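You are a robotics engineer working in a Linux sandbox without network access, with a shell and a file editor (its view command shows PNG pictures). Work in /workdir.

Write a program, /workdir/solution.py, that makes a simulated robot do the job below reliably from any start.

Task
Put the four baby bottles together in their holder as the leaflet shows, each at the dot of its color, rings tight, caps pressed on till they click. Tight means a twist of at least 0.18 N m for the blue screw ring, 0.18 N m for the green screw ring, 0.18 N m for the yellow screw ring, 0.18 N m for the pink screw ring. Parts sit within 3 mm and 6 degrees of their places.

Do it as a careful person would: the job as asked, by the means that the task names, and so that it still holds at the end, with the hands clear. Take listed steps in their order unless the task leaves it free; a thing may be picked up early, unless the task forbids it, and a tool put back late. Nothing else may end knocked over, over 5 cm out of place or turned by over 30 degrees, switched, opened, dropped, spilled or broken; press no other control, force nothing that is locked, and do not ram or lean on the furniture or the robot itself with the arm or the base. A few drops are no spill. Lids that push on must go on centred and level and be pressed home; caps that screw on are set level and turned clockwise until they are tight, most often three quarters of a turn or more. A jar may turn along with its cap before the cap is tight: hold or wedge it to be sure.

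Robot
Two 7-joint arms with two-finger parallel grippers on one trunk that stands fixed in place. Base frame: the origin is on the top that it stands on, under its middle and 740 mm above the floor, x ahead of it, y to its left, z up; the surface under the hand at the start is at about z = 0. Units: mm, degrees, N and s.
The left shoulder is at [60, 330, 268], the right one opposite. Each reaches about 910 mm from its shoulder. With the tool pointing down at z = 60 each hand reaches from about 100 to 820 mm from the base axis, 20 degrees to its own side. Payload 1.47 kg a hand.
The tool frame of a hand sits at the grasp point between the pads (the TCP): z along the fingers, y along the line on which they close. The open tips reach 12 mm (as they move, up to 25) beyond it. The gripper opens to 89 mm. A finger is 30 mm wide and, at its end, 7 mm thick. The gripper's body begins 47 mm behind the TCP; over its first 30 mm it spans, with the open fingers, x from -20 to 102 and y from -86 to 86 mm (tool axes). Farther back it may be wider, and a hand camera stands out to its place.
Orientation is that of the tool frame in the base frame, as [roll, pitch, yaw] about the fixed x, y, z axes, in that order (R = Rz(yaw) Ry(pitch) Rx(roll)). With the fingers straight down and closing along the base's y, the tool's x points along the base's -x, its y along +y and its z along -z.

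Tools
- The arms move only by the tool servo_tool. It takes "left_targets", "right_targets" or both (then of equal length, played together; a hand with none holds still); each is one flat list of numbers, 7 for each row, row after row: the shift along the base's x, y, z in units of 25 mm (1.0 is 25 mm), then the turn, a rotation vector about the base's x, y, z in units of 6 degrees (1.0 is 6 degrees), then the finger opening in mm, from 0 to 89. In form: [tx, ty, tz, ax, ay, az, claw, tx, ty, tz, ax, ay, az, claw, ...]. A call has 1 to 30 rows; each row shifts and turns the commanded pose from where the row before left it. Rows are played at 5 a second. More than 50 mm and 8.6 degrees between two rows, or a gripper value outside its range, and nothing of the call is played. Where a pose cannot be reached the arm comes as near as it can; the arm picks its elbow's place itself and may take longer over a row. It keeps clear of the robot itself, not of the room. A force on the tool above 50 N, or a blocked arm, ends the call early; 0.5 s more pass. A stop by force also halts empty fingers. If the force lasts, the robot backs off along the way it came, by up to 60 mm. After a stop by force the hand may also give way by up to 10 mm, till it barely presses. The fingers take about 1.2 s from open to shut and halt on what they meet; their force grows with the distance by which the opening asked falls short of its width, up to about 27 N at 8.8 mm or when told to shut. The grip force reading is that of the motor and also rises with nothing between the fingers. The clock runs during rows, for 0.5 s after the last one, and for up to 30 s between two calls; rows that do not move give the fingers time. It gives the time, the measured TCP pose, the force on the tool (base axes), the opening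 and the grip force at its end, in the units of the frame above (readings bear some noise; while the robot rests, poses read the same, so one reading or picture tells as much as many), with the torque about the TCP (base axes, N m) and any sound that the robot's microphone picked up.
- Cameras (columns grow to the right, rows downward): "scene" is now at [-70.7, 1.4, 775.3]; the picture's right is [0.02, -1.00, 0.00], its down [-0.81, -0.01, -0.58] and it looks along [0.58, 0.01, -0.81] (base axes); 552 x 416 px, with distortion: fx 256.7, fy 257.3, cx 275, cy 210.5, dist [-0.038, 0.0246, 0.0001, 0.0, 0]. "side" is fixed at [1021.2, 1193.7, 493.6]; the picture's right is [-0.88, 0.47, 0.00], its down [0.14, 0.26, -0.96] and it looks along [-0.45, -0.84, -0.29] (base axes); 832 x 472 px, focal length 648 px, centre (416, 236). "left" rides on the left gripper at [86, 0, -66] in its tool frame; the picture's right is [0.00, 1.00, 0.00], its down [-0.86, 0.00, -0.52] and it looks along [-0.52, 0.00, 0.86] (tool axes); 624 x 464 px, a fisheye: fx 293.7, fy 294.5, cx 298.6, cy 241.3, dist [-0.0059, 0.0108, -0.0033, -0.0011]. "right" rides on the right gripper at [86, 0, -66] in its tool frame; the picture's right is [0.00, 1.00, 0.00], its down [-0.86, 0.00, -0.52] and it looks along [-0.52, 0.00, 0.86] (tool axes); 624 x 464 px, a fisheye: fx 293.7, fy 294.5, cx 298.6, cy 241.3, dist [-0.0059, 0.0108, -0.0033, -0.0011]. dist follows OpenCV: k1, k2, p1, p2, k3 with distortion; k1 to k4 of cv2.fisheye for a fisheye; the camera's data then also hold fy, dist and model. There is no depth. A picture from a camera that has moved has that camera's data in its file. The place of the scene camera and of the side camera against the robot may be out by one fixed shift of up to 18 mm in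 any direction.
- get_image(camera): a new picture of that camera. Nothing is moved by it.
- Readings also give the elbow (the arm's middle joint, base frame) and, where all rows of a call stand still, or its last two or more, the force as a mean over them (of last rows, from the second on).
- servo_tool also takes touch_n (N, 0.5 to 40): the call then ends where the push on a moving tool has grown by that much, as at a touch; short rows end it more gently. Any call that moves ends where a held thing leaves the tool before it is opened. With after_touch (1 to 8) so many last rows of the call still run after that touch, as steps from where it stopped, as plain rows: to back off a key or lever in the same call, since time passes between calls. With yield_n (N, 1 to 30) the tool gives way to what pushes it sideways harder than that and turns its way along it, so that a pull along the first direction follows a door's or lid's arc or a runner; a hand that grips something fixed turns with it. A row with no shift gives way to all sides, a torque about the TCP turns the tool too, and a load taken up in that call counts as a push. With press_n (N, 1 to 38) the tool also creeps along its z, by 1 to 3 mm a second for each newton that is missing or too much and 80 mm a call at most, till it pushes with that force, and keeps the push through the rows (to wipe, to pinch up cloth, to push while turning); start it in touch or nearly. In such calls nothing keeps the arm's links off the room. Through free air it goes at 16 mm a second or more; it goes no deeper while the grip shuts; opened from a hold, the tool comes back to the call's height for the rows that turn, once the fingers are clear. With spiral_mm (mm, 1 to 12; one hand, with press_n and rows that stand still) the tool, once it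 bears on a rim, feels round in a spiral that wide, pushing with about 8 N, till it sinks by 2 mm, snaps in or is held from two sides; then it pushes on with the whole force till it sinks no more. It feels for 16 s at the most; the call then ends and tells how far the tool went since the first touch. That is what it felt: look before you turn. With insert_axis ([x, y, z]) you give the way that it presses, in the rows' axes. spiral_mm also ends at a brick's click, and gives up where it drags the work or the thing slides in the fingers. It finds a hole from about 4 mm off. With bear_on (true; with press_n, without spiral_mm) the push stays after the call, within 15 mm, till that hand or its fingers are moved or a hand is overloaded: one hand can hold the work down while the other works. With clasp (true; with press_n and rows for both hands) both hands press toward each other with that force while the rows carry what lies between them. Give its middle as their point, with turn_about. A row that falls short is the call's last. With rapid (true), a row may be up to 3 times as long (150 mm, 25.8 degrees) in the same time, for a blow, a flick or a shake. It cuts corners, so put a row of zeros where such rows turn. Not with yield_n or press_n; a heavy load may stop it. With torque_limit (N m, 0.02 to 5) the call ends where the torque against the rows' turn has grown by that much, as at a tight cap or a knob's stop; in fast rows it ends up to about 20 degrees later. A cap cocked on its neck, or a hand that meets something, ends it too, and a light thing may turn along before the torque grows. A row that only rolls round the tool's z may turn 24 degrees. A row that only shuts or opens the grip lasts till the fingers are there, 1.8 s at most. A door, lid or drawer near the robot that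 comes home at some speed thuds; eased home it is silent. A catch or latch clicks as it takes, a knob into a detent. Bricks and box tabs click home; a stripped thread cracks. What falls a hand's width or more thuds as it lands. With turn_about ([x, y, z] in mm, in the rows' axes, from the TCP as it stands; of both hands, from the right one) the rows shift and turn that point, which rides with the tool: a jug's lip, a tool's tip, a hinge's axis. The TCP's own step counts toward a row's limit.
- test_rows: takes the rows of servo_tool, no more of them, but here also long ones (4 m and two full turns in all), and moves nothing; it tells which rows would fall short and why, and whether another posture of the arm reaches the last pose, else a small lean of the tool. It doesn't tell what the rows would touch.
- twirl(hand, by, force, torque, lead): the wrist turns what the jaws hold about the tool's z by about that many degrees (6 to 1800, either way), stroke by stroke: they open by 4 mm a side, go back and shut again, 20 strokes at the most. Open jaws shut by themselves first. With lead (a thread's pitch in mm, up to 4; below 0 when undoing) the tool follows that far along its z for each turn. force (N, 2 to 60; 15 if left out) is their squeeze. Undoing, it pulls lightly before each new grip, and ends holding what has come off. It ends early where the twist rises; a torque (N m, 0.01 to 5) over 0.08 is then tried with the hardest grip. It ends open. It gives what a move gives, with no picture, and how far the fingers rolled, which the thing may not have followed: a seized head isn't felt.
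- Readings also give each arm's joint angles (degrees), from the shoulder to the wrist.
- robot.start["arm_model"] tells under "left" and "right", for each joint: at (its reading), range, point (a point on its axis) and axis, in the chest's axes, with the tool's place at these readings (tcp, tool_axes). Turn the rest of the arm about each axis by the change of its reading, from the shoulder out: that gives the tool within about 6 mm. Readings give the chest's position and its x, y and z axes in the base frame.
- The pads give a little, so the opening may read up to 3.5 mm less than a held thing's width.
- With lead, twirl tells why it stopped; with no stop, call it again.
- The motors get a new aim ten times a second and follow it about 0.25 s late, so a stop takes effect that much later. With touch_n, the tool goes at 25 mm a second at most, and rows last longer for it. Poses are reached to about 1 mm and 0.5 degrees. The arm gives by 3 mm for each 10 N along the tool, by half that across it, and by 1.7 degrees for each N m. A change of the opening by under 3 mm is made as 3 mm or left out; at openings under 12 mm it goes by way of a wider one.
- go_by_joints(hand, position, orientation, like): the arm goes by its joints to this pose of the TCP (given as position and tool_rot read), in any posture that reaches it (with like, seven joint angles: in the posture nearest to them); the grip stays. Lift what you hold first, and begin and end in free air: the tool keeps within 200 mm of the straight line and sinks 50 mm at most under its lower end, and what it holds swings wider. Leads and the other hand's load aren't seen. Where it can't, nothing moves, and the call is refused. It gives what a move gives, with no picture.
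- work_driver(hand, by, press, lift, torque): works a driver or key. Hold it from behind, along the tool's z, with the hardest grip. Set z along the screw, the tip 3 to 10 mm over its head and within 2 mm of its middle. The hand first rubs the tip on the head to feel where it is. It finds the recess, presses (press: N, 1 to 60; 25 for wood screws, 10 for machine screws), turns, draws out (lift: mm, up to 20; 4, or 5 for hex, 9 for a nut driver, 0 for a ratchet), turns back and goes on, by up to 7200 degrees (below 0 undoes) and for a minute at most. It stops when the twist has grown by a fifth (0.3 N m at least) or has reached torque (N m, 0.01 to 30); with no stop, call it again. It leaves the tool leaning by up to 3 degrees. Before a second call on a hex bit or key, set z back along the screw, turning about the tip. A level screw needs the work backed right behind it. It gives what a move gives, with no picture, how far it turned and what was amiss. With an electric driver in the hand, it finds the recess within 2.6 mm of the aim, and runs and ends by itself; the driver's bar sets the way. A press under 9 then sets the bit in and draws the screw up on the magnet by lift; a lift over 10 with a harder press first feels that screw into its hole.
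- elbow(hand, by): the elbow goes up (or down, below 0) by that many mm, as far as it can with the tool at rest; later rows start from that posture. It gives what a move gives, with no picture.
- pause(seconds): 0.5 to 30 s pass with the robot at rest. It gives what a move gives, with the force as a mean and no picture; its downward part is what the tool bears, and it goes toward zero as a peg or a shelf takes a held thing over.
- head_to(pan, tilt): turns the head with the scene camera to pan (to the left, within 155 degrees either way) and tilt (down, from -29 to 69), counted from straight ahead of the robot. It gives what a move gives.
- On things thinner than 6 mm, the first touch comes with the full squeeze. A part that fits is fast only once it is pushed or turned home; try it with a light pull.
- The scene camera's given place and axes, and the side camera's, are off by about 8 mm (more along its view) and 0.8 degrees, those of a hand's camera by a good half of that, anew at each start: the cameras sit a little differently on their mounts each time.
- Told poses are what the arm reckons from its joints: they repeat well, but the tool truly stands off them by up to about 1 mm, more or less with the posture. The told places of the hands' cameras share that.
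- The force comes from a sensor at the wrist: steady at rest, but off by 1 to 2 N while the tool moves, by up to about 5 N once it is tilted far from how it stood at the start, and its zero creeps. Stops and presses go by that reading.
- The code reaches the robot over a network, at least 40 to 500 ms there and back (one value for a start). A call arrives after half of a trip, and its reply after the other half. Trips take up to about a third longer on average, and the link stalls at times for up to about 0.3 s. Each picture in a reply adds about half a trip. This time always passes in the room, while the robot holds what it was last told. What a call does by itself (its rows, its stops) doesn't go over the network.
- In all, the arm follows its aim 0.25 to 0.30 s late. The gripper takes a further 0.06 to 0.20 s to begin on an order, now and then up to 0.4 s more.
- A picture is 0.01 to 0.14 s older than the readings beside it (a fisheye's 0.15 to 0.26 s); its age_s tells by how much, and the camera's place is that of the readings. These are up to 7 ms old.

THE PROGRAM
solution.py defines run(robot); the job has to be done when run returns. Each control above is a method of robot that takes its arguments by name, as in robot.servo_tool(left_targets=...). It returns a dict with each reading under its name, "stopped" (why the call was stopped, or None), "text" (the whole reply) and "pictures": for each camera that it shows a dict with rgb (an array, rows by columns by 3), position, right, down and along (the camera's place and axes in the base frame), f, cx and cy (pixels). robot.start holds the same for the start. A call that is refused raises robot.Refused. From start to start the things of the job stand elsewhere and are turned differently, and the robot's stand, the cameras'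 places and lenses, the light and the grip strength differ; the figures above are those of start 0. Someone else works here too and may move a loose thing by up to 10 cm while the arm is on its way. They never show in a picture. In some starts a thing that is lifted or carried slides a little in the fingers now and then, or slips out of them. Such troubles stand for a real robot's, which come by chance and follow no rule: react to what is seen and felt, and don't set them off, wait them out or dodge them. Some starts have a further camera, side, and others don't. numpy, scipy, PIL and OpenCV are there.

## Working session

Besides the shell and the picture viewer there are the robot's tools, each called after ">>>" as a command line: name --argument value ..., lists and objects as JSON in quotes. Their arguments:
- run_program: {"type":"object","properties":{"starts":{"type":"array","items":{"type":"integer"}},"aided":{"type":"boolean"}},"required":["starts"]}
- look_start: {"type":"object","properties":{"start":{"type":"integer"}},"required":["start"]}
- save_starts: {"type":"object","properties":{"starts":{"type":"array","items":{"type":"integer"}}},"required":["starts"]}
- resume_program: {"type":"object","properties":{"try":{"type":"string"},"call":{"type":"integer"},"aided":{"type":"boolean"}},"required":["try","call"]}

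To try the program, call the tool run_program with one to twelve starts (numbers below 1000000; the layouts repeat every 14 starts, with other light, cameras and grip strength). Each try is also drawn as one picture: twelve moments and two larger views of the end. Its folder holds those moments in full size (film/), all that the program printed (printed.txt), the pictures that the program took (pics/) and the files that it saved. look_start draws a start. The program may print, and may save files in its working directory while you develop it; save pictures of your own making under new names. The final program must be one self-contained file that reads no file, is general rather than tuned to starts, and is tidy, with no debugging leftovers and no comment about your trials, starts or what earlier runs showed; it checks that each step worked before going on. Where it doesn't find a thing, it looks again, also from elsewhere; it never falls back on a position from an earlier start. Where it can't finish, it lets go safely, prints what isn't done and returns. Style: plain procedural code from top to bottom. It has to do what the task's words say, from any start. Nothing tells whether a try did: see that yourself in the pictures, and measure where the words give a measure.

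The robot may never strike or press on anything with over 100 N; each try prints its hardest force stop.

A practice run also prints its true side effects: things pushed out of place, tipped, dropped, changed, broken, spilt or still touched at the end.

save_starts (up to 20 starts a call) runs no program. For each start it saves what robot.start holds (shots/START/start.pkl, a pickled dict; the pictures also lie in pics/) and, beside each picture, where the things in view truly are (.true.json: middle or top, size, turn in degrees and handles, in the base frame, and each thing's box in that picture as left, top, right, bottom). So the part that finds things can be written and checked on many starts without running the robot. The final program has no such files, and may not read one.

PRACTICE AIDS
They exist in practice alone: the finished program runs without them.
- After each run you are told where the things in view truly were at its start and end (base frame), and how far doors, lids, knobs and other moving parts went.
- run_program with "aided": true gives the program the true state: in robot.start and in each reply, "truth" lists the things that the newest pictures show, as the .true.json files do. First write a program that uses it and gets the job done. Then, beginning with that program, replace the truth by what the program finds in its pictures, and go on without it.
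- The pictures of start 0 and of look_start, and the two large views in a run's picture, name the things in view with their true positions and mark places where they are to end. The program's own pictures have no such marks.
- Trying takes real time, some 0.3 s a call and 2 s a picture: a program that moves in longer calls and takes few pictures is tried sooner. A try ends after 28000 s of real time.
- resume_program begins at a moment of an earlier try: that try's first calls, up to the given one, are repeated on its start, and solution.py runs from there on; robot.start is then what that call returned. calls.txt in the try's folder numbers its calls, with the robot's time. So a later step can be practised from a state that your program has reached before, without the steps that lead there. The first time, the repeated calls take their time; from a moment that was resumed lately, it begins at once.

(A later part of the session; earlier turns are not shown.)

```bash
cd /workdir && wc -l src/*.py && cat build.sh && cat src/head.py && cat src/motion.py
```

```text
   40 src/collect.py
   86 src/debug.py
  112 src/fallen.py
   97 src/head.py
  743 src/job.py
  302 src/motion.py
  162 src/vision.py
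 1542 total
#!/bin/bash
cd /workdir; cat src/head.py src/motion.py src/vision.py src/fallen.py src/job.py "$@" > solution.py; python3 -m py_compile solution.py; rm -rf __pycache__
"""Assemble four baby bottles in their holder: bottles, vent tubes, nipples, rings, caps."""
import collections
import functools
import itertools

import cv2
import numpy as np
from scipy.optimize import least_squares
from scipy.spatial.transform import Rotation

HANDS = ("left", "right")
SIDE = {"left": 1, "right": -1}
OTHER = {"left": "right", "right": "left"}
SHOULDER = {"left": np.array([60.0, 330.0, 268.0]), "right": np.array([60.0, -330.0, 268.0])}
UP = np.array([0.0, 0.0, 1.0])
OPEN = 88.0
PARK_Z = 320.0
SAFE_Z = 200.0
# Distances from an arm's foot: the least and the most at which it works, below which its wrist has to be flipped,
# up to which it can push firmly, and within which it is in the other arm's way.
NEAREST = 130.0
REACH = 700.0
CRAMPED = 240.0
STRONG = 650.0
FOREIGN = 200.0
# Joint angles in the usual posture and with the wrist flipped, the tool being at one and the same place.
USUAL = np.array([0.0, -40.0, 0.0, 143.0, 0.0, 77.0, 50.0])
FLIPPED = np.array([-60.0, -15.0, 49.0, 118.0, -168.0, -72.0, -146.0])

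COLOURS = ("pink", "yellow", "green", "blue")
# Hue (from, to) and saturation (from, to) of each tint, after white balance.
TINTS = {"pink": (-60, 10, 0.2, 9), "yellow": (43, 70, 0.5, 9), "green": (80, 165, 0.2, 9), "blue": (190, 240, 0.22, 9),
         "cream": (28, 65, 0.12, 0.65), "white": (-60, 300, 0, 0.28), "pale": (-60, 300, 0, 0.55)}
# The edges that a round thing shows from above. Each is the outline round some circles (radius, height over its foot).
EDGES = {
    "well": [[(32.8, 22)], [(27.4, 22)]],
    "bottle": [[(26.2, 0), (27.3, 3.5), (27.1, 73.5), (20.4, 100)], [(20.2, 100)], [(17.2, 100)]],
    "tube": [[(20.2, 71.7), (20.2, 73.2)], [(9.7, 76.9)]],
    "nipple": [[(20, 1.2), (20.4, 2.7)], [(13.9, 3.2), (14, 13.7), (11, 20.2), (5, 28.2), (4.8, 34.2), (2.5, 37)]],
    "ring": [[(25.8, 0), (26.4, 10), (23.2, 18.5)], [(23.4, 18.5)], [(14.3, 18.5)]],
    "cap": [[(26, 0.8), (26.7, 19.8), (25, 29.8), (20.5, 39.3), (15.5, 44.8), (6, 46.8)]],
}
# The cut (radius, height) through each part's wall, and the tilts at which it comes to rest after a fall.
WALLS = {
    "bottle": [(0, 0), (25, 0), (27.2, 3), (27.2, 73.5), (25, 79), (20.3, 84), (20.3, 100), (17.2, 100), (17.2, 80), (0, 80)],
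    "tube": [(0, 0), (3.5, 0), (3.5, 65), (17.3, 65), (17.3, 70), (20.2, 70), (20.2, 73), (9.3, 73), (9.3, 77), (0, 77)],
    "nipple": [(11, 0), (20.3, 0), (20.3, 3), (14, 3), (14, 13), (11, 20), (5.5, 28), (5.3, 33), (2.5, 36.5), (0, 37), (0, 24), (11, 13)],
    "ring": [(20.5, 0), (26.2, 0), (26.2, 11), (23.3, 11), (23.3, 17.5), (14.8, 17.5), (14.8, 16), (20.5, 16)],
    "cap": [(0, 0), (26.2, 0), (26.2, 19), (25, 29), (20.5, 39), (15.5, 44), (6, 46.5), (0, 46.5)],
}
RESTS = {"bottle": (0, 90), "tube": (0, 77, 95, 180), "nipple": (0, 30, 90, 115, 140), "ring": (0, 20, 90, 160, 180),
         "cap": (0, 20, 95, 118, 180)}
# How well a part that shows clearly matches a picture: lying, and with its axis upright.
MATCHES = {"bottle": (1.05, 1.05), "tube": (0.66, 0.66), "nipple": (1.3, 1.45), "ring": (1.1, 1.5), "cap": (1.25, 1.45)}
# The heights over its foot at which a fallen part may be gripped, the best first.
WAISTS = {"bottle": (58.0, 42.0, 26.0), "tube": (22.0, 32.0, 14.0), "nipple": (10.0,), "ring": (10.0,), "cap": (18.0,)}
# Balls (x, y, z, radius) in the tool's axes that fill the gripper, its camera and the wrist.
HAND = [(0, -58, -58, 22), (0, 58, -58, 22), (0, 0, -80, 38), (86, 0, -66, 27), (0, 0, -120, 50), (0, 0, -170, 50), (0, 0, -230, 55)]
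# The tool's leans (camera side up) with which a part can be set down, and the place where the hands pass one over.
LEANS = (-25.0, 60.0)
MEETING = np.array([430.0, 0.0, 300.0])
# A circle (radius, height) on which a thing shows its tint.
SKIN = {"bottle": (22, 80), "tube": (13, 73), "nipple": (7, 12), "ring": (19, 18), "cap": (12, 30)}
PLATE_Z = 10.0
WELL_Z = 32.0
DOT_RADIUS = 6.0
DOT_Z = 10.8
DOT_PITCH = 84.7
DOT_TO_WELL = 41.6
# The parts in the leaflet's order. height: foot to top; depth: foot to TCP in the grip; wide, shut: openings asked
# before and in the grip; gap: opening that results; hover, carry: TCP heights; meet, seat: height of the foot where
# the part first bears on the one below, and where it ends.
PARTS = {
    "bottle": dict(height=100, depth=70.0, wide=72, shut=0, gap=52.8, hover=175, carry=200, lead=30, meet=10.0, seat=10.0, under="well"),
    "tube": dict(height=78, depth=98.0, wide=34, shut=0, gap=20.1, hover=165, carry=238, lead=76, meet=42.7, seat=40.0, under="bottle"),
    "nipple": dict(height=36, depth=28.8, wide=44, shut=18, gap=19.5, hover=105, carry=200, lead=10, meet=117.4, seat=113.0, under="tube"),
    "ring": dict(height=18.5, depth=24.0, wide=68, shut=0, gap=51.9, hover=100, carry=200, lead=44, meet=107.5, seat=99.0, under="nipple"),
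    "cap": dict(height=46, depth=32.5, wide=70, shut=46, gap=50.4, hover=115, carry=205, lead=40, meet=113.0, seat=112.0, under="ring"),
}
# Scores from which on a fallen part counts as found: at once, and after everything has been searched.
CERTAIN = 0.82
LIKELY = 0.72
SLIDE = 9.0
DEEPEST = 32.0
FIRM = 40.0
THREAD = 4.0
TWIST = 0.24
RING_STEP = 46.5
LEDGE_GRIP = 36.2

state = {"aim": {}, "grip": {}, "mount": {}, "heard": [], "views": collections.deque(maxlen=24)}


class Trouble(Exception):
    """A step did not go as it should."""


# ---------------------------------------------------------------- moving the arms

def turn(vector):
    """Rotation matrix of a rotation vector in degrees."""
    return Rotation.from_rotvec(np.radians(vector)).as_matrix()


def upright(yaw, lean=0.0):
    """Tool orientation with the fingers down and the camera toward the given bearing, its side raised by the lean."""
    return turn(yaw * UP) @ turn([0.0, 180.0 - lean, 0.0]) @ np.diag([-1.0, -1.0, 1.0])


def bearing(vector):
    return np.degrees(np.arctan2(vector[1], vector[0]))


def heading(angle):
    return np.array([np.cos(np.radians(angle)), np.sin(np.radians(angle))])


def wrap(angle):
    return (angle + 180.0) % 360.0 - 180.0


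def at(xy, z):
    return np.array([xy[0], xy[1], z], float)


def apart(one, other):
    """Level distance between places."""
    return np.linalg.norm(one[..., :2] - other[..., :2], axis=-1)


def reading(hand, name):
    return np.array(state["last"][f"{hand}_{name}"], float)


def pose(hand):
    return reading(hand, "position"), Rotation.from_euler("xyz", reading(hand, "tool_rot"), degrees=True).as_matrix()


def tip(gap):
    """How far the fingertips reach beyond the TCP at this opening."""
    return np.sqrt(55.0 ** 2 - (gap / 2 - 9.0) ** 2) - 30.0


def holding():
    """Whether the fingers still hold what they took."""
    if not state["held"]:
        return False
    hand = state["held"]["hand"]
    gap = reading(hand, "finger_gap")
    return gap > max(state["held"]["gap"] - 5.0, 1.0) and (reading(hand, "grasp_force") > 1.0 or gap > state["grip"][hand] + 1.0)


def carrying(hand):
    return bool(state["held"]) and state["held"]["hand"] == hand


def note(reply):
    """Keep the readings and sounds of a call, and see that nothing was lost in it. Returns why it stopped, or None."""
    state["last"] = reply
    state["heard"] += [line for line in reply["text"].split("\n") if line.startswith("heard")]
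    if state["held"] and not holding():
        state["left at"] = reading(state["held"]["hand"], "position")
        raise Trouble(f"the {state['held']['kind']} slipped out")
    return reply["stopped"]


def play(hand, poses, **options):
    """Lead the commanded pose through poses. Returns why it stopped, or None."""
    rows = []
    for position, rotation in poses:
        before, facing = state["aim"][hand]
        spin = np.degrees(Rotation.from_matrix(rotation @ facing.T).as_rotvec())
        count = int(np.linalg.norm(position - before) / 48.0) + 1
        rows += [[*(position - before) / (25.0 * count), *spin / (6.0 * count), state["grip"][hand]]] * count
        state["aim"][hand] = position, rotation
    for first in range(0, len(rows), 30):
        targets = [float(value) for row in rows[first:first + 30] for value in row]
        if note(state["robot"].servo_tool(**{f"{hand}_targets": targets}, **options)):
            state["aim"][hand] = pose(hand)
            return state["last"]["stopped"]
    return None


def line(hand, position, rotation=None, step=30.0, rest=0):
    """Poses along the straight way from the commanded pose, and some at rest at its end."""
    start, facing = state["aim"][hand]
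    rotation = facing if rotation is None else rotation
    spin = np.degrees(Rotation.from_matrix(rotation @ facing.T).as_rotvec())
    count = int(max(np.linalg.norm(position - start) / step, np.linalg.norm(spin) / 8.0)) + 1
    shares = np.minimum(np.arange(1, count + rest + 1) / count, 1.0)
    return [(start + (position - start) * share, turn(spin * share) @ facing) for share in shares]


def move(hand, position, rotation=None, step=30.0, rest=0, **options):
    """Move straight through free air, making up for what the arm stood off its aim."""
    state["aim"][hand] = pose(hand)
    return play(hand, line(hand, position, rotation, step, rest), **options)


def around(hand, radius, angle, z):
    """A place by its distance and bearing from the arm's foot."""
    return at(SHOULDER[hand][:2] + radius * heading(angle), z)


def within(hand, place, near=NEAREST, far=REACH):
    """The place, brought to between these distances from the arm's foot, and into reach at its height."""
    far = min(far, 74.0 + np.sqrt(645.0 ** 2 - (place[2] - 21.0) ** 2))
    return around(hand, np.clip(apart(place, SHOULDER[hand]), near, far), bearing(place - SHOULDER[hand]), place[2])


def reaches(hand, place):
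    return NEAREST - 12.0 < apart(place, SHOULDER[hand]) < REACH and apart(place, SHOULDER[OTHER[hand]]) > FOREIGN


def cramped(hand, place):
    """Close to its own foot the arm has to work with the wrist flipped outward."""
    return apart(place, SHOULDER[hand]) < CRAMPED


def flipped(hand):
    return reading(hand, "joint angles")[5] < 0.0


def yaw_range(hand, place):
    """The least and the greatest yaw that suit the wrist at this place."""
    middle = bearing(place - SHOULDER[hand])
    if not cramped(hand, place):
        return middle - 80.0, middle + 80.0
    widest = np.clip((apart(place, SHOULDER[hand]) - 92.0) * 1.33, 30.0, 130.0)
    return tuple(sorted(middle + SIDE[hand] * np.array([20.0, widest])))


def swing(hand, position, yaw):
    """Swing round the arm's own foot to a place in free air."""
    start, facing = state["aim"][hand] = pose(hand)
    foot = SHOULDER[hand]
    wrist = 0.0 if flipped(hand) else SIDE[hand] * reading(hand, "joint angles")[6]
    angles = np.array([bearing(start - foot), bearing(position - foot)])
    radii = np.array([apart(start, foot), apart(position, foot)])
    yaws = angles + [wrist + wrap(bearing(facing[:, 0]) - angles[0] - wrist), wrap(yaw - angles[1])]
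    heights = np.array([start[2], position[2]])
    poses = line(hand, start, upright(yaws[0]))
    length = np.linalg.norm([np.ptp(radii), np.ptp(heights), radii.max() * np.radians(np.ptp(angles))])
    count = int(max(length / 40.0, np.ptp(yaws) / 8.0)) + 1
    for share in np.arange(1, count + 1) / count:
        angle, radius, z, spin = (ends[0] + (ends[1] - ends[0]) * share for ends in (angles, radii, heights, yaws))
        poses.append((around(hand, radius, angle, z), upright(spin)))
    stopped = play(hand, [(within(hand, place, 0.0), rotation) for place, rotation in poses + poses[-1:]])
    if stopped or np.linalg.norm(reading(hand, "position") - position) > 6.0:
        raise Trouble(f"the {hand} hand did not get to {position.round()}: {stopped or 'out of reach'}")


def tool_at(hand, joints):
    """The tool's pose at these joint angles."""
    model = state["model"][hand]
    position, rotation = np.array(model["tcp"]), np.array(model["tool_axes"]).T
    for zero, point, axis, angle in reversed(list(zip(model["at"], model["point"], model["axis"], joints))):
        spin = turn((angle - zero) * np.array(axis))
        position, rotation = point + spin @ (position - point), spin @ rotation
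    return position + state["last"]["chest position"], rotation


def by_joints(hand, position, rotation, joints):
    """Go to a pose in the posture nearest to these joint angles; False if the robot refuses."""
    angles = Rotation.from_matrix(rotation).as_euler("xyz", degrees=True)
    try:
        stopped = note(state["robot"].go_by_joints(hand=hand, position=position.tolist(), orientation=angles.tolist(), like=joints.tolist()))
    except state["robot"].Refused:
        return False
    state["aim"][hand] = position, rotation
    if stopped:
        raise Trouble(f"the {hand} hand did not get to {position.round()}: {stopped}")
    return True


def glide(hand, position, rotation):
    """Go through free air to a pose with the elbow upright over the arm's line; False if that cannot be done."""
    def misses(joints):
        place, facing = tool_at(hand, joints)
        return np.r_[place - position, 200.0 * Rotation.from_matrix(facing @ rotation.T).as_rotvec(), 0.02 * joints[2]]

    outward, start = bearing(position - SHOULDER[hand]), reading(hand, "joint angles")
    wrist = SIDE[hand] * wrap(bearing(rotation[:, 0]) - outward)
    guess = [-38.0, 10.0, 154.0, -170.0, -63.0, wrist - 200.0] if flipped(hand) else [0.0, 0.0, 120.0, 0.0, 60.0, wrist]
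    limits = np.transpose(state["model"][hand]["range"]) + [[4.0], [-4.0]]
    goal = least_squares(misses, np.clip([-SIDE[hand] * outward, *guess], *limits), bounds=limits).x
    stages = np.linspace(start, goal, int(abs(goal[0] - start[0]) / 80.0) + 2)[1:-1]
    return all(by_joints(hand, *tool_at(hand, joints), joints) for joints in stages) and by_joints(hand, position, rotation, goal)


def change_posture(hand, start, goal):
    """Take the arm from one posture to the other in the free air ahead of it, in shorter steps where a long one is refused."""
    position, rotation = tool_at(hand, start)
    if not by_joints(hand, position, rotation, start):
        swing(hand, position, bearing(rotation[:, 0]))
    start, share, step = reading(hand, "joint angles"), 0.0, 0.125 if carrying(hand) else 1.0
    while share < 1.0:
        joints = start + (goal - start) * min(share + step, 1.0)
        if by_joints(hand, *tool_at(hand, joints), joints):
            share += step
        elif step > 0.02:
            step /= 2.0
        else:
            raise Trouble(f"the {hand} arm could not change its posture")


def travel(hand, position, yaw, height=SAFE_Z, work=None):
    """Bring the hand to a position, in the posture for the place where it is to work, its elbow not sticking out."""
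    flip = cramped(hand, position if work is None else work)
    if reading(hand, "position")[2] < height - 5.0 or abs(reading(hand, "finger_gap") - state["grip"][hand]) > 3.0 and not carrying(hand):
        rise(hand, height)
    if not flipped(hand) and abs(reading(hand, "joint angles")[2]) > 40.0:
        note(state["robot"].elbow(hand=hand, by=150.0))
    if flipped(hand) != flip:
        change_posture(hand, *((USUAL, FLIPPED) if flip else (FLIPPED, USUAL)))
    above = within(hand, at(position, max(position[2], height)))
    arrived = glide(hand, above, upright(yaw)) or flip and all(glide(hand, place, upright(yaw)) for place in (within(hand, above, 190.0), above))
    if not arrived:
        swing(hand, above, yaw)
    if position[2] < height and move(hand, within(hand, position), upright(yaw), step=5.0, rest=1, touch_n=8.0):
        raise Trouble(f"the {hand} hand met something over {position.round()}")


def tilt_to(hand, position, rotation):
    """Bring the tool to a pose close by that may lean far."""
    if rotation[2, 2] < -0.99 or not glide(hand, position, rotation):
        move(hand, position, rotation, step=15.0, rest=1)


def roll(hand, yaw):
    """Turn the wrist alone to this yaw."""
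    position, rotation = state["aim"][hand]
    middle = bearing(position - SHOULDER[hand])
    by = wrap(yaw - middle) - wrap(bearing(rotation[:, 0]) - middle)
    angles = np.linspace(0.0, by, int(abs(by) / 23.0) + 2)[1:]
    play(hand, [(position, turn(-angle * rotation[:, 2]) @ rotation) for angle in [*angles, by]])


def fingers(hand, gap):
    """Open or shut the fingers; returns the opening that they come to."""
    state["grip"][hand] = gap
    play(hand, [state["aim"][hand]] * 2)
    return float(reading(hand, "finger_gap"))


def park(hand):
    place = around(hand, 380.0, SIDE[hand] * 14.0, PARK_Z)
    if np.linalg.norm(reading(hand, "position") - place) > 10.0:
        travel(hand, place, 0.0, 260.0)


def sink(hand, goal, guard, slowly=0.0):
    """Go down to the goal, the last stretch slowly; True if the hand met something on the way."""
    rotation = state["aim"][hand][1]
    if 0.0 < slowly < reading(hand, "position")[2] - goal[2] and move(hand, goal + slowly * UP, rotation, step=5.0, touch_n=guard):
        return True
    return bool(move(hand, goal, rotation, step=1.5 if slowly else 5.0, rest=1, touch_n=guard))


def rise(hand, z):
    position, rotation = pose(hand)
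    return move(hand, at(position, max(z, position[2])), upright(bearing(rotation[:, 0])), step=20.0)


def give(hand):
    """How far the tool shifts (mm) and tilts (degrees) for each newton that pushes it up."""
    position, elbow = reading(hand, "position"), reading(hand, "elbow")
    wrist = position + at((-76.0 if flipped(hand) else 76.0) * heading(bearing(elbow - position)), 247.0)
    shift, tilt = 0.28 * UP, np.zeros(3)
    for joint, softness in ((SHOULDER[hand], 1.04), (elbow, 0.77), (wrist, 3.64)):
        lever = (position - joint) / 1000.0
        bend = softness * np.cross(lever, UP)
        shift, tilt = shift + np.cross(bend, lever), tilt + np.degrees(bend / 1000.0)
    return shift, tilt


def loaded(hand, position, yaw, force):
    """The aim that keeps the tool upright at this place while it pushes down with this force."""
    shift, tilt = give(hand)
    return position - force * shift, turn(-force * tilt) @ upright(yaw)


def press(hand, position, yaw, force, zero):
    """Push straight down from a place in touch; returns the place from which that push holds."""
    for goal in (force,) * 5 if force < 25.0 else (22.0, force, force, force, force):
        if play(hand, line(hand, *loaded(hand, position, yaw, goal), step=3.0, rest=2)):
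            raise Trouble("the push was stopped")
        missing = goal - (reading(hand, "ft_force")[2] - zero)
        if goal == force and abs(missing) < 2.0:
            break
        position = position - np.clip(missing * give(hand)[0][2], -3.0, 3.0) * UP
    return position


def ease(hand, position, yaw):
    """Take the push off."""
    play(hand, line(hand, position, upright(yaw), step=5.0, rest=1))
```

```bash
cd /workdir && cat src/job.py
```

```text
# ---------------------------------------------------------------- finding the holder and the parts

def dot_rows(view, order):
    """Sets of dots that lie in a row as the holder's do, each as {number in the row: (pixel, place)}."""
    found = view.setdefault("dots", None) or dots(view)
    view["dots"] = found
    for first, last in itertools.combinations(range(4), 2):
        for (_, one), (_, other) in itertools.product(found[order[first]], found[order[last]]):
            if abs(apart(one, other) / (last - first) - DOT_PITCH) < (5.0 if view["trusted"] else 13.0):
                places = one + np.outer(np.arange(4) - first, other - one) / (last - first)
                yield {k: dot for k in range(4) for dot in found[order[k]] if apart(dot[1], places[k]) < 4.0}


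def wells_from(view, row):
    """The four wells and the bearing from them to their dots, reckoned from the dot nearest to the camera."""
    angle = bearing(row[min(row)][1] - row[max(row)][1]) - 90.0
    nearest = min(row, key=lambda k: apart(row[k][1], view["eye"]))
    places = row[nearest][1] + np.outer(nearest - np.arange(4), at(DOT_PITCH * heading(angle + 90.0), 0.0))
    return places - at(DOT_TO_WELL * heading(angle), 0.0), wrap(angle)


def wells_match(view, row):
    """How well wells show beside this row of four dots, the camera's height being judged by the row's length."""
    scale = 3.0 * DOT_PITCH / apart(row[0][1], row[3][1])
    view = dict(view, eye=at(view["eye"], DOT_Z + scale * (view["eye"][2] - DOT_Z)))
    row = {k: (pixel, unproject(view, pixel, DOT_Z)) for k, (pixel, _) in row.items()}
    return np.mean([fit(view, "well", place, 4.0)[1] for place in wells_from(view, row)[0]])


def spot_holder(view):
    """Note where the holder is and, the first time, the order of its colours; returns the dots seen."""
    if "order" not in state:
        options = [(wells_match(view, row), order)
                   for order in itertools.permutations(COLOURS) for row in list(dot_rows(view, order))[:1] if len(row) == 4]
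        if not options or max(options)[0] < 0.5:
            return None
        state["order"] = max(options)[1]
    row = max(dot_rows(view, state["order"]), key=len, default={})
    if len(row) < 3:
        return None
    state["wells"], state["facing"] = wells_from(view, row)
    state.setdefault("middle", state["wells"].mean(0))
    return row


def well(colour):
    return state["wells"][state["order"].index(colour)]


def survey():
    """Yield views of the table from one place after another."""
    for hand, radius, angle in (("left", 400, -8), ("right", 380, -10), ("right", 500, 28), ("left", 500, -30),
                                ("right", 340, 45), ("left", 340, -45), ("right", 520, 0), ("left", 460, 10)):
        state["grip"][hand] = OPEN
        try:
            park(OTHER[hand])
            travel(hand, around(hand, radius, angle, PARK_Z), 0.0)
        except Trouble:
            withdraw()
        state["views"].append(look(hand))
        yield state["views"][-1]


def find_holder():
    if not any(spot_holder(view) for view in survey()):
        raise Trouble("the holder was not found")


def calibrate(hand):
    """Find how the camera really sits on the hand, from the holder's dots seen from three sides."""
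    park(OTHER[hand])
    for _ in range(3):
        facing, seen = state["facing"], []
        middle = state["wells"].mean(0)[:2] + 41.0 * heading(facing) + SIDE[hand] * 40.0 * heading(facing + 90.0)
        for z, yaw in ((240.0, 60.0), (240.0, -60.0), (280.0, 0.0), (150.0, 0.0)):
            travel(hand, within(hand, at(middle, z), 260.0, 620.0), facing + yaw)
            view = look(hand)
            seen += [(view, k, pixel) for k, (pixel, _) in (spot_holder(view) or {}).items()]

        def misses(guess):
            places = at(guess[6:8], DOT_Z) - np.outer(np.arange(4), at(DOT_PITCH * heading(guess[8] + 90.0), 0.0))
            off = [project(mounted(view, guess[:6]), places[k]) - pixel for view, k, pixel in seen]
            return np.concatenate([*off, guess[:3] * 0.04, guess[3:6] * 0.3])

        if len(seen) >= 12:
            first = state["wells"][0][:2] + DOT_TO_WELL * heading(state["facing"])
            best = least_squares(misses, np.r_[np.zeros(6), first, state["facing"]])
            if best.fun[:-6].std() < 0.7:
                state["mount"][hand] = best.x[:6]
                return
        else:
            find_holder()
    raise Trouble(f"the {hand} camera could not be calibrated")


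def tint_of(kind, colour):
    return {"tube": "white", "nipple": "cream"}.get(kind, colour)


def by_leaflet(places):
    """The leaflet stands on the robot's side of where the holder was first seen; the hands keep out of there."""
    offsets = places - state["middle"]
    return (offsets[..., 0] < -135.0) & (np.abs(offsets[..., 1]) < 220.0)


def loose(place):
    """Whether a part could be waiting at this place."""
    return apart(state["wells"], place).min() > 55.0 and not by_leaflet(place) and any(reaches(hand, place) for hand in HANDS)


def sightings(kind, colour):
    """Yield places where the part may stand: clear ones from the latest views, then from new views, doubtful ones last."""
    tint = tint_of(kind, colour)
    for least, anew in ((1.0, False), (0.75, False), (0.75, True), (0.5, False)):
        for view in survey() if anew else list(state["views"])[::-1]:
            if (kind, tint) not in view["hits"]:
                view["hits"][kind, tint] = search(view, kind, tint)
            hits = [(min(score, 0.85) + score / 10 - apart(place, well(colour)) / 2000.0, place)
                    for score, place in view["hits"][kind, tint] if score > least and loose(place)]
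            for _, place in sorted(hits, key=lambda hit: -hit[0]):
                if all(other != kind or apart(place, gone) > 30.0 for other, gone in view["gone"]):
                    yield place


def forget(kind, place):
    """The views taken so far are out of date at this place."""
    for view in state["views"]:
        view["gone"].append((kind, place))


def clear_yaw(hand, place, wish, low):
    """The yaw nearest to the wish that suits the wrist and, for a low grip, keeps the gripper off the bottles."""
    def merit(yaw):
        x, y = ((state["wells"] - place) @ upright(yaw))[:, :2].T
        gaps = np.hypot(np.maximum(np.abs(x - 41.0) - 61.0, 0.0), np.maximum(np.abs(y) - 86.0, 0.0))
        return low * min(gaps.min(), 50.0) - abs(wrap(yaw - wish)) / 10.0

    least, most = yaw_range(hand, place)
    more = 0.0 if cramped(hand, place) else 40.0
    return max(np.arange(least - more, most + more, 2.0), key=merit)


def close_look(hand, kind, guesses, yaw):
    """Look at the part from just above it; returns the guess of its foot that both views bear out best, or None."""
    part = PARTS[kind]
    above = within(hand, guesses[0][0] + (part["height"] + tip(part["wide"]) + 12.0) * UP)
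    move(hand, above, upright(yaw), step=10.0, rest=1, touch_n=6.0)
    view = look(hand)
    fits = [(*fit(view, kind, guess, 3.0), guess, before) for guess, before in guesses]
    place, score, *_ = max(fits, key=lambda item: item[1] + item[3] - apart(item[0], item[2]) / 10.0 + item[0][2] / 100.0)
    return place if score > 0.6 else None


def hover(hand, kind, colour, place, wish):
    """Look for the part near the place, and go just above it; returns its foot, or None."""
    part, tint = PARTS[kind], tint_of(kind, colour)
    state["grip"][hand] = part["wide"]
    for _ in range(4):
        yaw = clear_yaw(hand, place, wish, part["depth"] < 60)
        travel(hand, at(place[:2] - 20.0 * heading(yaw), part["hover"]), yaw, work=place)
        view = look(hand)
        state["views"].append(view)
        spot_holder(view)
        hits = [(score if tint in COLOURS else min(score, 0.8) - apart(spot, place) / 1000.0, spot)
                for score, spot in search(view, kind, tint, place, 130.0) if score > 0.55 and loose(spot)]
        if not hits:
            return None
        spot = max(hits, key=lambda hit: hit[0])[1]
        if apart(spot, place) < 15.0:
            foot = close_look(hand, kind, fit_heights(view, kind, spot), yaw)
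            if foot is not None:
                return foot
        if not reaches(hand, spot):
            return None
        place = spot
    return None


def overlook(hand, colour, z=SAFE_Z):
    """A view from above this well, wherever the holder now is, and the yaw for work there."""
    for _ in range(3):
        park(OTHER[hand])
        place = well(colour)
        least, most = yaw_range(hand, place)
        yaw = np.clip(state["facing"], least + 5.0, most - 5.0)
        travel(hand, at(place[:2] - 30.0 * heading(yaw), z), yaw, z, place)
        view = look(hand)
        if not spot_holder(view):
            if holding():
                travel(hand, within(hand, at(place[:2] - 30.0 * heading(yaw), PARK_Z), 260.0, 620.0), yaw)
                spot_holder(look(hand))
            else:
                find_holder()
        elif apart(well(colour), place) < 12.0:
            return view, yaw
    raise Trouble("the holder is not in sight")


def seat(kind):
    return PARTS[kind]["seat"] if kind in PARTS else PLATE_Z


def on_top(view, kind, colour, z):
    """Where this kind of thing, its foot at this height, shows as the topmost one in the well, or None."""
    place, score = fit(view, kind, at(well(colour), z), 9.0 if kind == "tube" else 3.0)
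    under = PARTS[kind]["under"] if kind in PARTS else None
    rival = fit(view, under, at(well(colour), seat(under)), 3.0)[1] if under else 0.0
    return place if score > max(0.7, rival - 0.2) else None


# ---------------------------------------------------------------- handling the parts

def width(kind):
    return 2.0 * max(WALLS[kind])[0]


def take(hand, kind, foot, least, most):
    """Shut the fingers on the part and note how it sits in them; they open again unless they hold something that wide."""
    wide, gap = state["grip"][hand], fingers(hand, PARTS[kind]["shut"])
    position, rotation = pose(hand)
    before, state["held"] = state["held"], {"hand": hand, "kind": kind, "gap": gap, "lean": 0.0, **free_spot(hand),
                                            "foot": (foot - position) @ rotation * [1.0, 0.0, 1.0]}
    if holding() and least < gap < most:
        state["tried"] = []
        return True
    state["held"] = before
    fingers(hand, wide)
    return False


def pick(hand, kind, place, axis=UP):
    part = PARTS[kind]
    goal = within(hand, place + part["depth"] * axis)
    if kind == "tube":
        sink(hand, goal - 3.0 * UP, 3.0, 7.0)
        felt = reading(hand, "position")[2]
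        move(hand, at(goal, felt + 0.8))
        blocked = abs(felt - goal[2]) > 2.5
    else:
        blocked = sink(hand, goal, 6.0)
    if blocked or not take(hand, kind, place, part["gap"] - 4.2, part["gap"] + 4.2):
        raise Trouble(f"the fingers did not get round the {kind}")
    state["held"].update(origin=place, yaw=bearing(pose(hand)[1][:, 0]))
    state["taken at"] = place
    forget(kind, place)
    rise(hand, part["carry"])


def let_go():
    hand, gap = state["held"]["hand"], state["held"]["gap"]
    state["held"], state["left at"] = None, reading(hand, "position")
    fingers(hand, gap + 14.0)
    rise(hand, SAFE_Z)


def put_back():
    """Set the held part down at its resting place."""
    held = state["held"]
    hand, rotation = held["hand"], upright(held["yaw"], held["lean"])
    goal = held["origin"] - rotation @ held["foot"]
    above = at(goal, PARTS[held["kind"]]["carry"])
    travel(hand, above, held["yaw"], work=held["origin"])
    tilt_to(hand, above, rotation)
    sink(hand, goal - 8.0 * UP, 3.0, 18.0)
    let_go()
    state["views"].append(look(hand))


def free_spot(hand):
    """A resting place on the table beyond the holder, and the yaw along the holder with which the hand leans clear."""
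    ahead = (state["facing"] + 90.0) % 180.0 - 90.0
    return {"origin": at(state["wells"].mean(0)[:2] + 112.0 * heading(ahead), 0.0), "yaw": ahead - SIDE[hand] * 90.0}


def withdraw():
    """After trouble, get the hands up and clear, with what they still hold."""
    if not holding():
        state["held"] = None
    for hand in HANDS:
        state["aim"][hand] = pose(hand)
        if carrying(hand):
            rise(hand, PARTS[state["held"]["kind"]]["carry"])
        elif reading(hand, "position")[2] < SAFE_Z - 10.0:
            if reading(hand, "grasp_force") > 1.0 and reading(hand, "finger_gap") > 5.0:
                fingers(hand, min(reading(hand, "finger_gap") + 12.0, OPEN))
            rise(hand, SAFE_Z)


def hand_for(place, colour):
    """The hand that best reaches this place and, if possible, the well; the other one makes way."""
    hand = min(HANDS, key=lambda h: (not reaches(h, place), not reaches(h, well(colour)), cramped(h, place),
                                     cramped(h, well(colour)), apart(SHOULDER[h], place)))
    park(OTHER[hand])
    return hand


def fetch(kind, colour, wish):
    """Find a part that stands as it should and take it up; False if there is none."""
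    for place in itertools.islice(sightings(kind, colour), 6):
        hand = hand_for(place, colour)
        forget(kind, place)
        seen = hover(hand, kind, colour, place, wish)
        if seen is not None:
            pick(hand, kind, seen)
            return True
        forget(kind, place)
    return False


# ---------------------------------------------------------------- standing a fallen part up

def stack_tops():
    """The height of what stands in each well."""
    unders = [PARTS[state["next"][colour]]["under"] if state["next"][colour] else "cap" for colour in state["order"]]
    return np.array([PARTS[under]["seat"] + PARTS[under]["height"] if under in PARTS else WELL_Z for under in unders])


def landing_spots(kind, middle, span, step):
    """Places near the middle on which such a part may have landed: table, boards, empty wells, bottles that wait for it."""
    level = grid(at(middle, 0.0), span, step)
    gaps = apart(level[:, None], state["wells"])
    spots = [level[gaps[:, stack_tops() > WELL_Z].min(1, initial=np.inf) > 35.0] + PLATE_Z / 2 * UP]
    for gap, colour in zip(gaps.T, state["order"]):
        if state["next"][colour] == kind:
            spots.append(level[gap < 42.0] + (WELL_Z if kind == "bottle" else PARTS[kind]["meet"]) * UP)
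    spots = np.concatenate(spots)
    return spots[(np.min([apart(spots, SHOULDER[hand]) for hand in HANDS], 0) < REACH) & ~by_leaflet(spots)]


def inspect(kind, colour, place):
    """Look at a place from three sides; returns the likeliest poses of the part there as (score, middle, axis, views).

    A tube may also have slid back into its stand. A doubtful pose is given up after three grips in vain."""
    hand, views = min(HANDS, key=lambda h: (cramped(OTHER[h], place), abs(apart(SHOULDER[h], place) - 450.0))), []
    park(OTHER[hand])
    state["grip"][hand] = OPEN
< truncated lines 337-433 >
...s clear of all else, has not failed before, and lets the part be stood up best."""
    positions, rotations, off = grips(kind, middle, axis)
    centres, radii = hand_balls(positions, rotations, kind)
    floor = middle[2] - rest_height(kind, axis[2])[0]
    clear = np.min([clearance(centres - back * rotations[:, None, :, 2], radii, floor, things) for back in (0.0, 40.0)], 0)
    lean = lean_for(rotations, axis)
    tilt = np.abs(lean - np.clip(lean, *LEANS))
    if kind == "tube":
        tilt = 200.0 * ~passable(kind, lean)
    else:
        tilt = np.where(passable(kind, lean), 40.0 + 0.3 * np.abs(lean - 180.0), tilt)
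    slant = np.degrees(np.arccos(np.minimum(-rotations[:, 2, 2], 1.0)))
    least, most = yaw_range(hand, middle)
    wrist = np.abs(wrap(bearing(rotations[..., 0].T) - (least + most) / 2))
    twisted = wrist > (most - least) / 2 + (0.0 if cramped(hand, middle) else 70.0)
    merit = (30.0 * np.minimum(clear, 2.0) - tilt - 0.3 * slant - 5.0 * np.maximum(slant - 35.0, 0.0)
             - 50.0 * np.abs(rotations[:, 2, 1]) - 0.5 * off - 0.02 * wrist - 500.0 * twisted)
    for position, rotation in state["tried"]:
        failed = hand_balls(position[None], rotation[None], kind)[0][0]
        fingertips = np.linalg.norm(centres[:, -4:, None] - failed[-4:], axis=-1).min(2).mean(1)
        merit -= 8.0 * np.maximum(12.0 - fingertips, 0.0) + np.maximum(60.0 - np.linalg.norm(centres[:, 3] - failed[3], axis=-1), 0.0)
    return positions[merit.argmax()], rotations[merit.argmax()]


def pick_fallen(hand, kind, middle, axis, things):
    """Take the part as it rests; returns the tool's lean at which it would stand upright."""
    part = PARTS[kind]
    goal, rotation = plan_grip(hand, kind, middle, axis, things)
    state["tried"].append((goal, rotation))
    start = goal - 40.0 * rotation[:, 2]
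    state["grip"][hand] = girth(kind)[1] + 11.0
    travel(hand, at(start, SAFE_Z + 20.0), bearing(rotation[:, 0]), work=middle)
    tilt_to(hand, at(start, SAFE_Z + 20.0), rotation)
    if sink(hand, start, 4.0) or move(hand, goal, rotation, step=3.0, rest=1, touch_n=4.0):
        move(hand, reading(hand, "position") - rotation[:, 2], rotation)
    position, rotation = pose(hand)
    if np.linalg.norm(position - goal) > 14.0 or not take(hand, kind, middle - part["height"] / 2 * axis, *girth(kind)):
        move(hand, position - 40.0 * rotation[:, 2], rotation, step=10.0)
        raise Trouble(f"the fingers did not get round the fallen {kind}")
    state["held"]["lean"] = 0.0 if kind == "tube" else np.clip(lean_for(rotation, axis), *LEANS)
    move(hand, at(position, part["carry"]), rotation, step=20.0)
    return lean_for(rotation, axis)


def turn_over(lean):
    """Pass a part that is held by its lower end to the other hand, which takes it from its top."""
    giver, kind, foot = (state["held"][key] for key in ("hand", "kind", "foot"))
    taker, part = OTHER[giver], PARTS[kind]
    across, yaws = np.array([0.0, SIDE[taker], 0.0]), {giver: np.copysign(90.0, lean) * SIDE[taker], taker: 0.0}
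    offered, facing = upright(yaws[giver], lean - np.copysign(90.0, lean)), turn([-90.0 * SIDE[taker], 0.0, 0.0]) @ upright(0.0)
    travel(giver, MEETING - 100.0 * across, yaws[giver], MEETING[2])
    move(giver, MEETING - offered @ foot, offered, rest=2)
    place = reading(giver, "position") + pose(giver)[1] @ foot
    state["grip"][taker] = 1.08 * part["wide"]
    travel(taker, place + 220.0 * across, 0.0, MEETING[2])
    move(taker, place + (part["depth"] + 70.0) * across, facing, rest=1)
    move(taker, place + (part["depth"] - 5.0 * (kind == "tube")) * across, facing, step=3.0, rest=1, touch_n=4.0)
    near = np.linalg.norm(reading(taker, "position") - place) < part["depth"] + 6.0
    if kind == "tube":
        place = reading(taker, "position") - part["depth"] * across
    if near and take(taker, kind, place, part["gap"] - 7.0, width(kind) + 3.0):
        fingers(giver, 1.08 * part["wide"])
    for hand in (taker, giver) if carrying(giver) else (giver, taker):
        position, rotation = pose(hand)
        move(hand, position - 80.0 * rotation[:, 2], rotation, step=15.0)
        move(hand, MEETING + [0.0, 170.0 * SIDE[hand], 0.0], upright(yaws[hand]))
    park(OTHER[state["held"]["hand"]])


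def pick_by_knob(hand, top, axis):
    """Take a tube that hangs in a stand or in a bottle, the tool leaning as it does."""
    part, yaw = PARTS["tube"], clear_yaw(hand, top, 0.0, False)
    foot = top - part["height"] * axis
    above = at(foot + part["depth"] * axis, part["hover"])
    state["grip"][hand] = part["wide"]
    travel(hand, above, yaw)
    move(hand, above, turn(np.degrees(np.cross(UP, axis))) @ upright(yaw), rest=1)
    pick(hand, "tube", foot, axis)
    state["held"]["origin"] = at(top, foot[2])


def recover(kind, colour, wish):
    """Find a part that has fallen and get it into a hand the right way up, if need be by way of the free spot."""
    for _ in range(4):
        middle, axis, views = find_fallen(kind, colour)
        hand, state["left at"] = hand_for(middle, colour), middle
        standing = axis[2] > 0.985 and apart(state["wells"], middle).min() > 70.0
        if standing and len(state["tried"]) % 2 == 0:
            state["tried"].append(pose(hand))
            seen = hover(hand, kind, colour, middle, wish)
            if seen is not None:
                return pick(hand, kind, seen)
        if kind == "tube" and axis[2] > 0.9:
            level = PARTS[kind]["meet"] if apart(state["wells"], middle).min() < 30.0 else levels(kind)[0]
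            return pick_by_knob(hand, at(middle + PARTS[kind]["height"] / 2 * axis, level + PARTS[kind]["height"]), axis)
        if kind == "tube" and not reaches(OTHER[hand], well(colour)) and reaches(OTHER[hand], middle):
            park(hand)
            hand = OTHER[hand]
        lean = pick_fallen(hand, kind, middle, axis, obstacles(views, middle))
        if passable(kind, lean) and (kind != "tube" or reaches(OTHER[hand], well(colour))):
            turn_over(lean)
        if (not carrying(hand) and kind == "tube") or (standing and abs(lean - state["held"]["lean"]) < 4.0):
            return None
        put_back()
    raise Trouble(f"the {kind} could not be stood up")


# ---------------------------------------------------------------- putting the bottles together

def lower(hand, kind, goal):
    """Lower the held part till it bears, feeling to each side if it stops early; returns how far it stays short."""
    bottom = goal - (0.0 if kind == "nipple" else SLIDE) * UP
    if not sink(hand, goal + 4.0 * UP, 12.0 if kind in ("bottle", "ring") else 4.0):
        sink(hand, bottom, 5.0, 0.0 if kind in ("bottle", "ring") else 30.0)
    for aside in (*2.0 * spokes(4), np.zeros(3)):
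        z = reading(hand, "position")[2]
        if z < goal[2] + (1.2 if kind == "tube" else 3.0) or kind in ("bottle", "nipple"):
            break
        move(hand, at(goal + aside, z + 3.0), state["aim"][hand][1], rest=1)
        sink(hand, bottom + aside, 5.0, 30.0)
    return reading(hand, "position")[2] - goal[2]


def set_on(colour):
    """Set the held part on what stands in this well, and let go."""
    hand, kind = state["held"]["hand"], state["held"]["kind"]
    part = PARTS[kind]
    view, yaw = overlook(hand, colour, part["carry"])
    target = on_top(view, part["under"], colour, seat(part["under"]))
    if target is None:
        raise Trouble(f"the place for the {kind} does not show")
    rotation = upright(state["held"]["yaw"] if state["held"]["lean"] > 20.0 else yaw, state["held"]["lean"])
    goal = at(target, part["meet"]) - rotation @ state["held"]["foot"]
    tilt_to(hand, at(goal, reading(hand, "position")[2]), rotation)
    move(hand, goal + part["lead"] * UP, rotation, step=15.0, rest=1)
    short = lower(hand, kind, goal)
    if short > SLIDE:
        raise Trouble(f"the {kind} met something {short:.0f} mm over its place")
    if short < 1.0 - SLIDE:
        raise Trouble(f"the {kind} met nothing at its place")
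    let_go()


def press_home(hand, kind, axis, yaw):
    """Push a tube or a cap with the shut fingertips; returns whether it went home."""
    part = PARTS[kind]
    home = part["seat"] + part["height"] + tip(0.0)
    fingers(hand, 0.0)
    move(hand, at(axis, home + 12.0), upright(yaw), step=15.0, rest=2)
    zero = reading(hand, "ft_force")[2]
    sink(hand, at(axis, home - 4.0), 4.0, 10.0)
    position = at(axis, reading(hand, "position")[2])
    press(hand, position, yaw, FIRM, zero)
    z = reading(hand, "position")[2]
    ease(hand, position, yaw)
    rise(hand, SAFE_Z)
    return z < home + 1.0 and (kind == "tube" or any("snap" in sound for sound in state["heard"]))


def take_off(hand, colour, place):
    """Lift out a tube that sits askew; its top leans back toward the bottle's axis."""
    inward = at(well(colour) - place, 0.0)
    pick_by_knob(hand, place + (PARTS["tube"]["height"] - 0.5) * UP, unit(UP + inward / max(14.0, 4.5 * np.linalg.norm(inward))))


def regrip(hand, axis, z, yaw):
    """Open, roll back to this yaw and take the ring by its upper step, the fingertips just over its ledge."""
    fingers(hand, 58.0)
    roll(hand, yaw)
    for _ in range(4):
        if move(hand, at(axis, z), upright(yaw), step=5.0, rest=1, touch_n=10.0):
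            break
        gap = fingers(hand, 0.0)
        if abs(gap - RING_STEP) < 2.5:
            return z
        fingers(hand, 58.0)
        z += 2.0 if gap > RING_STEP else -3.0
    raise Trouble("the fingers did not close on the ring")


def stroke(hand, position, yaw, end, force, zero):
    """Push the gripped ring down and turn it from one yaw to the other; returns why it stopped and how far it sank."""
    position = press(hand, position, yaw, force, zero)
    before = reading(hand, "position")[2]
    angles = np.linspace(0.0, end - yaw, int(abs(end - yaw) / 8.0) + 2)[1:]
    path = [loaded(hand, position + THREAD * angle / 360.0 * UP, yaw + angle, force) for angle in angles]
    stopped = play(hand, path, torque_limit=TWIST)
    z = reading(hand, "position")[2]
    if not stopped:
        ease(hand, at(position, z), end)
    return stopped, before - z


def screw_ring(hand, colour, axis):
    """Turn the ring down till it is tight. The push keeps the bottle from turning along."""
    least, most = yaw_range(hand, axis)
    tight = PARTS["ring"]["seat"] + LEDGE_GRIP
    state["grip"][hand] = 58.0
    move(hand, at(axis, SAFE_Z - 20.0), step=15.0, rest=2)
    zero = reading(hand, "ft_force")[2]
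    for _ in range(int(1200.0 / (most - least))):
        z = regrip(hand, axis, state["ring"][colour] + LEDGE_GRIP, most)
        last = z - THREAD * (most - least) / 360.0 < tight + 1.5
        stopped, sunk = stroke(hand, at(axis, z), most, least, FIRM if last else 20.0, zero)
        after = reading(hand, "position")[2]
        state["ring"][colour] = min(z - max(sunk, 0.0), after + 0.8) - LEDGE_GRIP
        if stopped and "torque" in stopped and after < tight + 2.0:
            fingers(hand, 58.0)
            rise(hand, SAFE_Z)
            return
    raise Trouble("the ring did not come tight")


def fasten(hand, kind, colour):
    """See that the part is on its bottle and make it fast; False if it is not there. A ring that has caught its thread is."""
    if not reaches(hand, well(colour)) or (kind in ("tube", "ring", "cap") and apart(SHOULDER[hand], well(colour)) > STRONG):
        hand = OTHER[hand]
    state["grip"][hand] = max(state["grip"][hand], 58.0)
    view, yaw = overlook(hand, colour)
    axis = on_top(view, kind, colour, {"nipple": seat(kind), "ring": state["ring"][colour]}.get(kind, PARTS[kind]["meet"]))
    if axis is None and kind == "ring" and state["ring"][colour] < PARTS[kind]["meet"] - 2.0:
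        axis = well(colour)
    if axis is not None and kind == "ring":
        screw_ring(hand, colour, axis)
    if axis is not None and kind in ("tube", "cap") and not press_home(hand, kind, axis, yaw):
        if kind == "tube":
            take_off(hand, colour, axis)
        raise Trouble(f"the {kind} did not go home")
    return axis is not None


def bring(kind, colour, wish):
    """Get the part into a hand that reaches its well, if need be by way of the free spot."""
    for _ in range(2):
        if state["left at"] is not None or not fetch(kind, colour, wish):
            recover(kind, colour, wish)
        hand = state["held"]["hand"]
        if reaches(hand, well(colour)):
            return
        origin = free_spot(hand)["origin"]
        state["held"].update(origin=origin, yaw=clear_yaw(hand, origin, state["facing"], True))
        put_back()
    raise Trouble(f"no hand gets the {kind} to the {colour} well")


def empty_hands():
    withdraw()
    if holding():
        put_back()


def mount(kind, colour):
    """Fetch one part, set it on its bottle and make it fast, trying again after trouble; returns what went wrong, or None."""
    state.update({"heard": [], "tried": [], "taken at": None, "left at": None})
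    hand, placed, wrong = None, False, []
    while len(wrong) < 12 and wrong.count(f"the {kind} was not found") < 2:
        try:
            if wrong:
                withdraw()
            if holding() and len(wrong) % 2 == 0:
                placed = False
                put_back()
            if holding() or not placed:
                if not holding():
                    bring(kind, colour, 40.0 * (len(wrong) // 2))
                hand, placed = state["held"]["hand"], True
                state["ring"][colour] = PARTS["ring"]["meet"]
                set_on(colour)
            placed = fasten(hand, kind, colour)
            if placed:
                return None
            wrong.append(f"the {kind} does not show on its bottle")
        except (Trouble, state["robot"].Refused) as trouble:
            wrong.append(str(trouble))
    empty_hands()
    return wrong[-1]


def assemble():
    find_holder()
    for hand in HANDS[::-1]:
        calibrate(hand)
    for kind, following in zip(PARTS, [*PARTS, None][1:]):
        for number in (3, 0, 2, 1):
            colour = state["order"][number]
            if state["next"][colour] == kind:
                wrong = mount(kind, colour)
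                if wrong:
                    print(f"{colour} bottle: {wrong}")
                else:
                    state["next"][colour] = following


def stand_clear():
    empty_hands()
    for hand in HANDS:
        park(hand)


def run(robot):
    state.update(robot=robot, last=robot.start, model=robot.start["arm_model"], held=None, next=dict.fromkeys(COLOURS, "bottle"), ring={})
    for hand in HANDS:
        state["grip"][hand], state["aim"][hand] = OPEN, pose(hand)
    for step in (assemble, stand_clear):
        try:
            step()
        except (Trouble, robot.Refused) as trouble:
            print(f"stopped: {trouble}")
    for colour, kind in state["next"].items():
        if kind:
            print(f"not done: the {colour} bottle, from its {kind} on")
```

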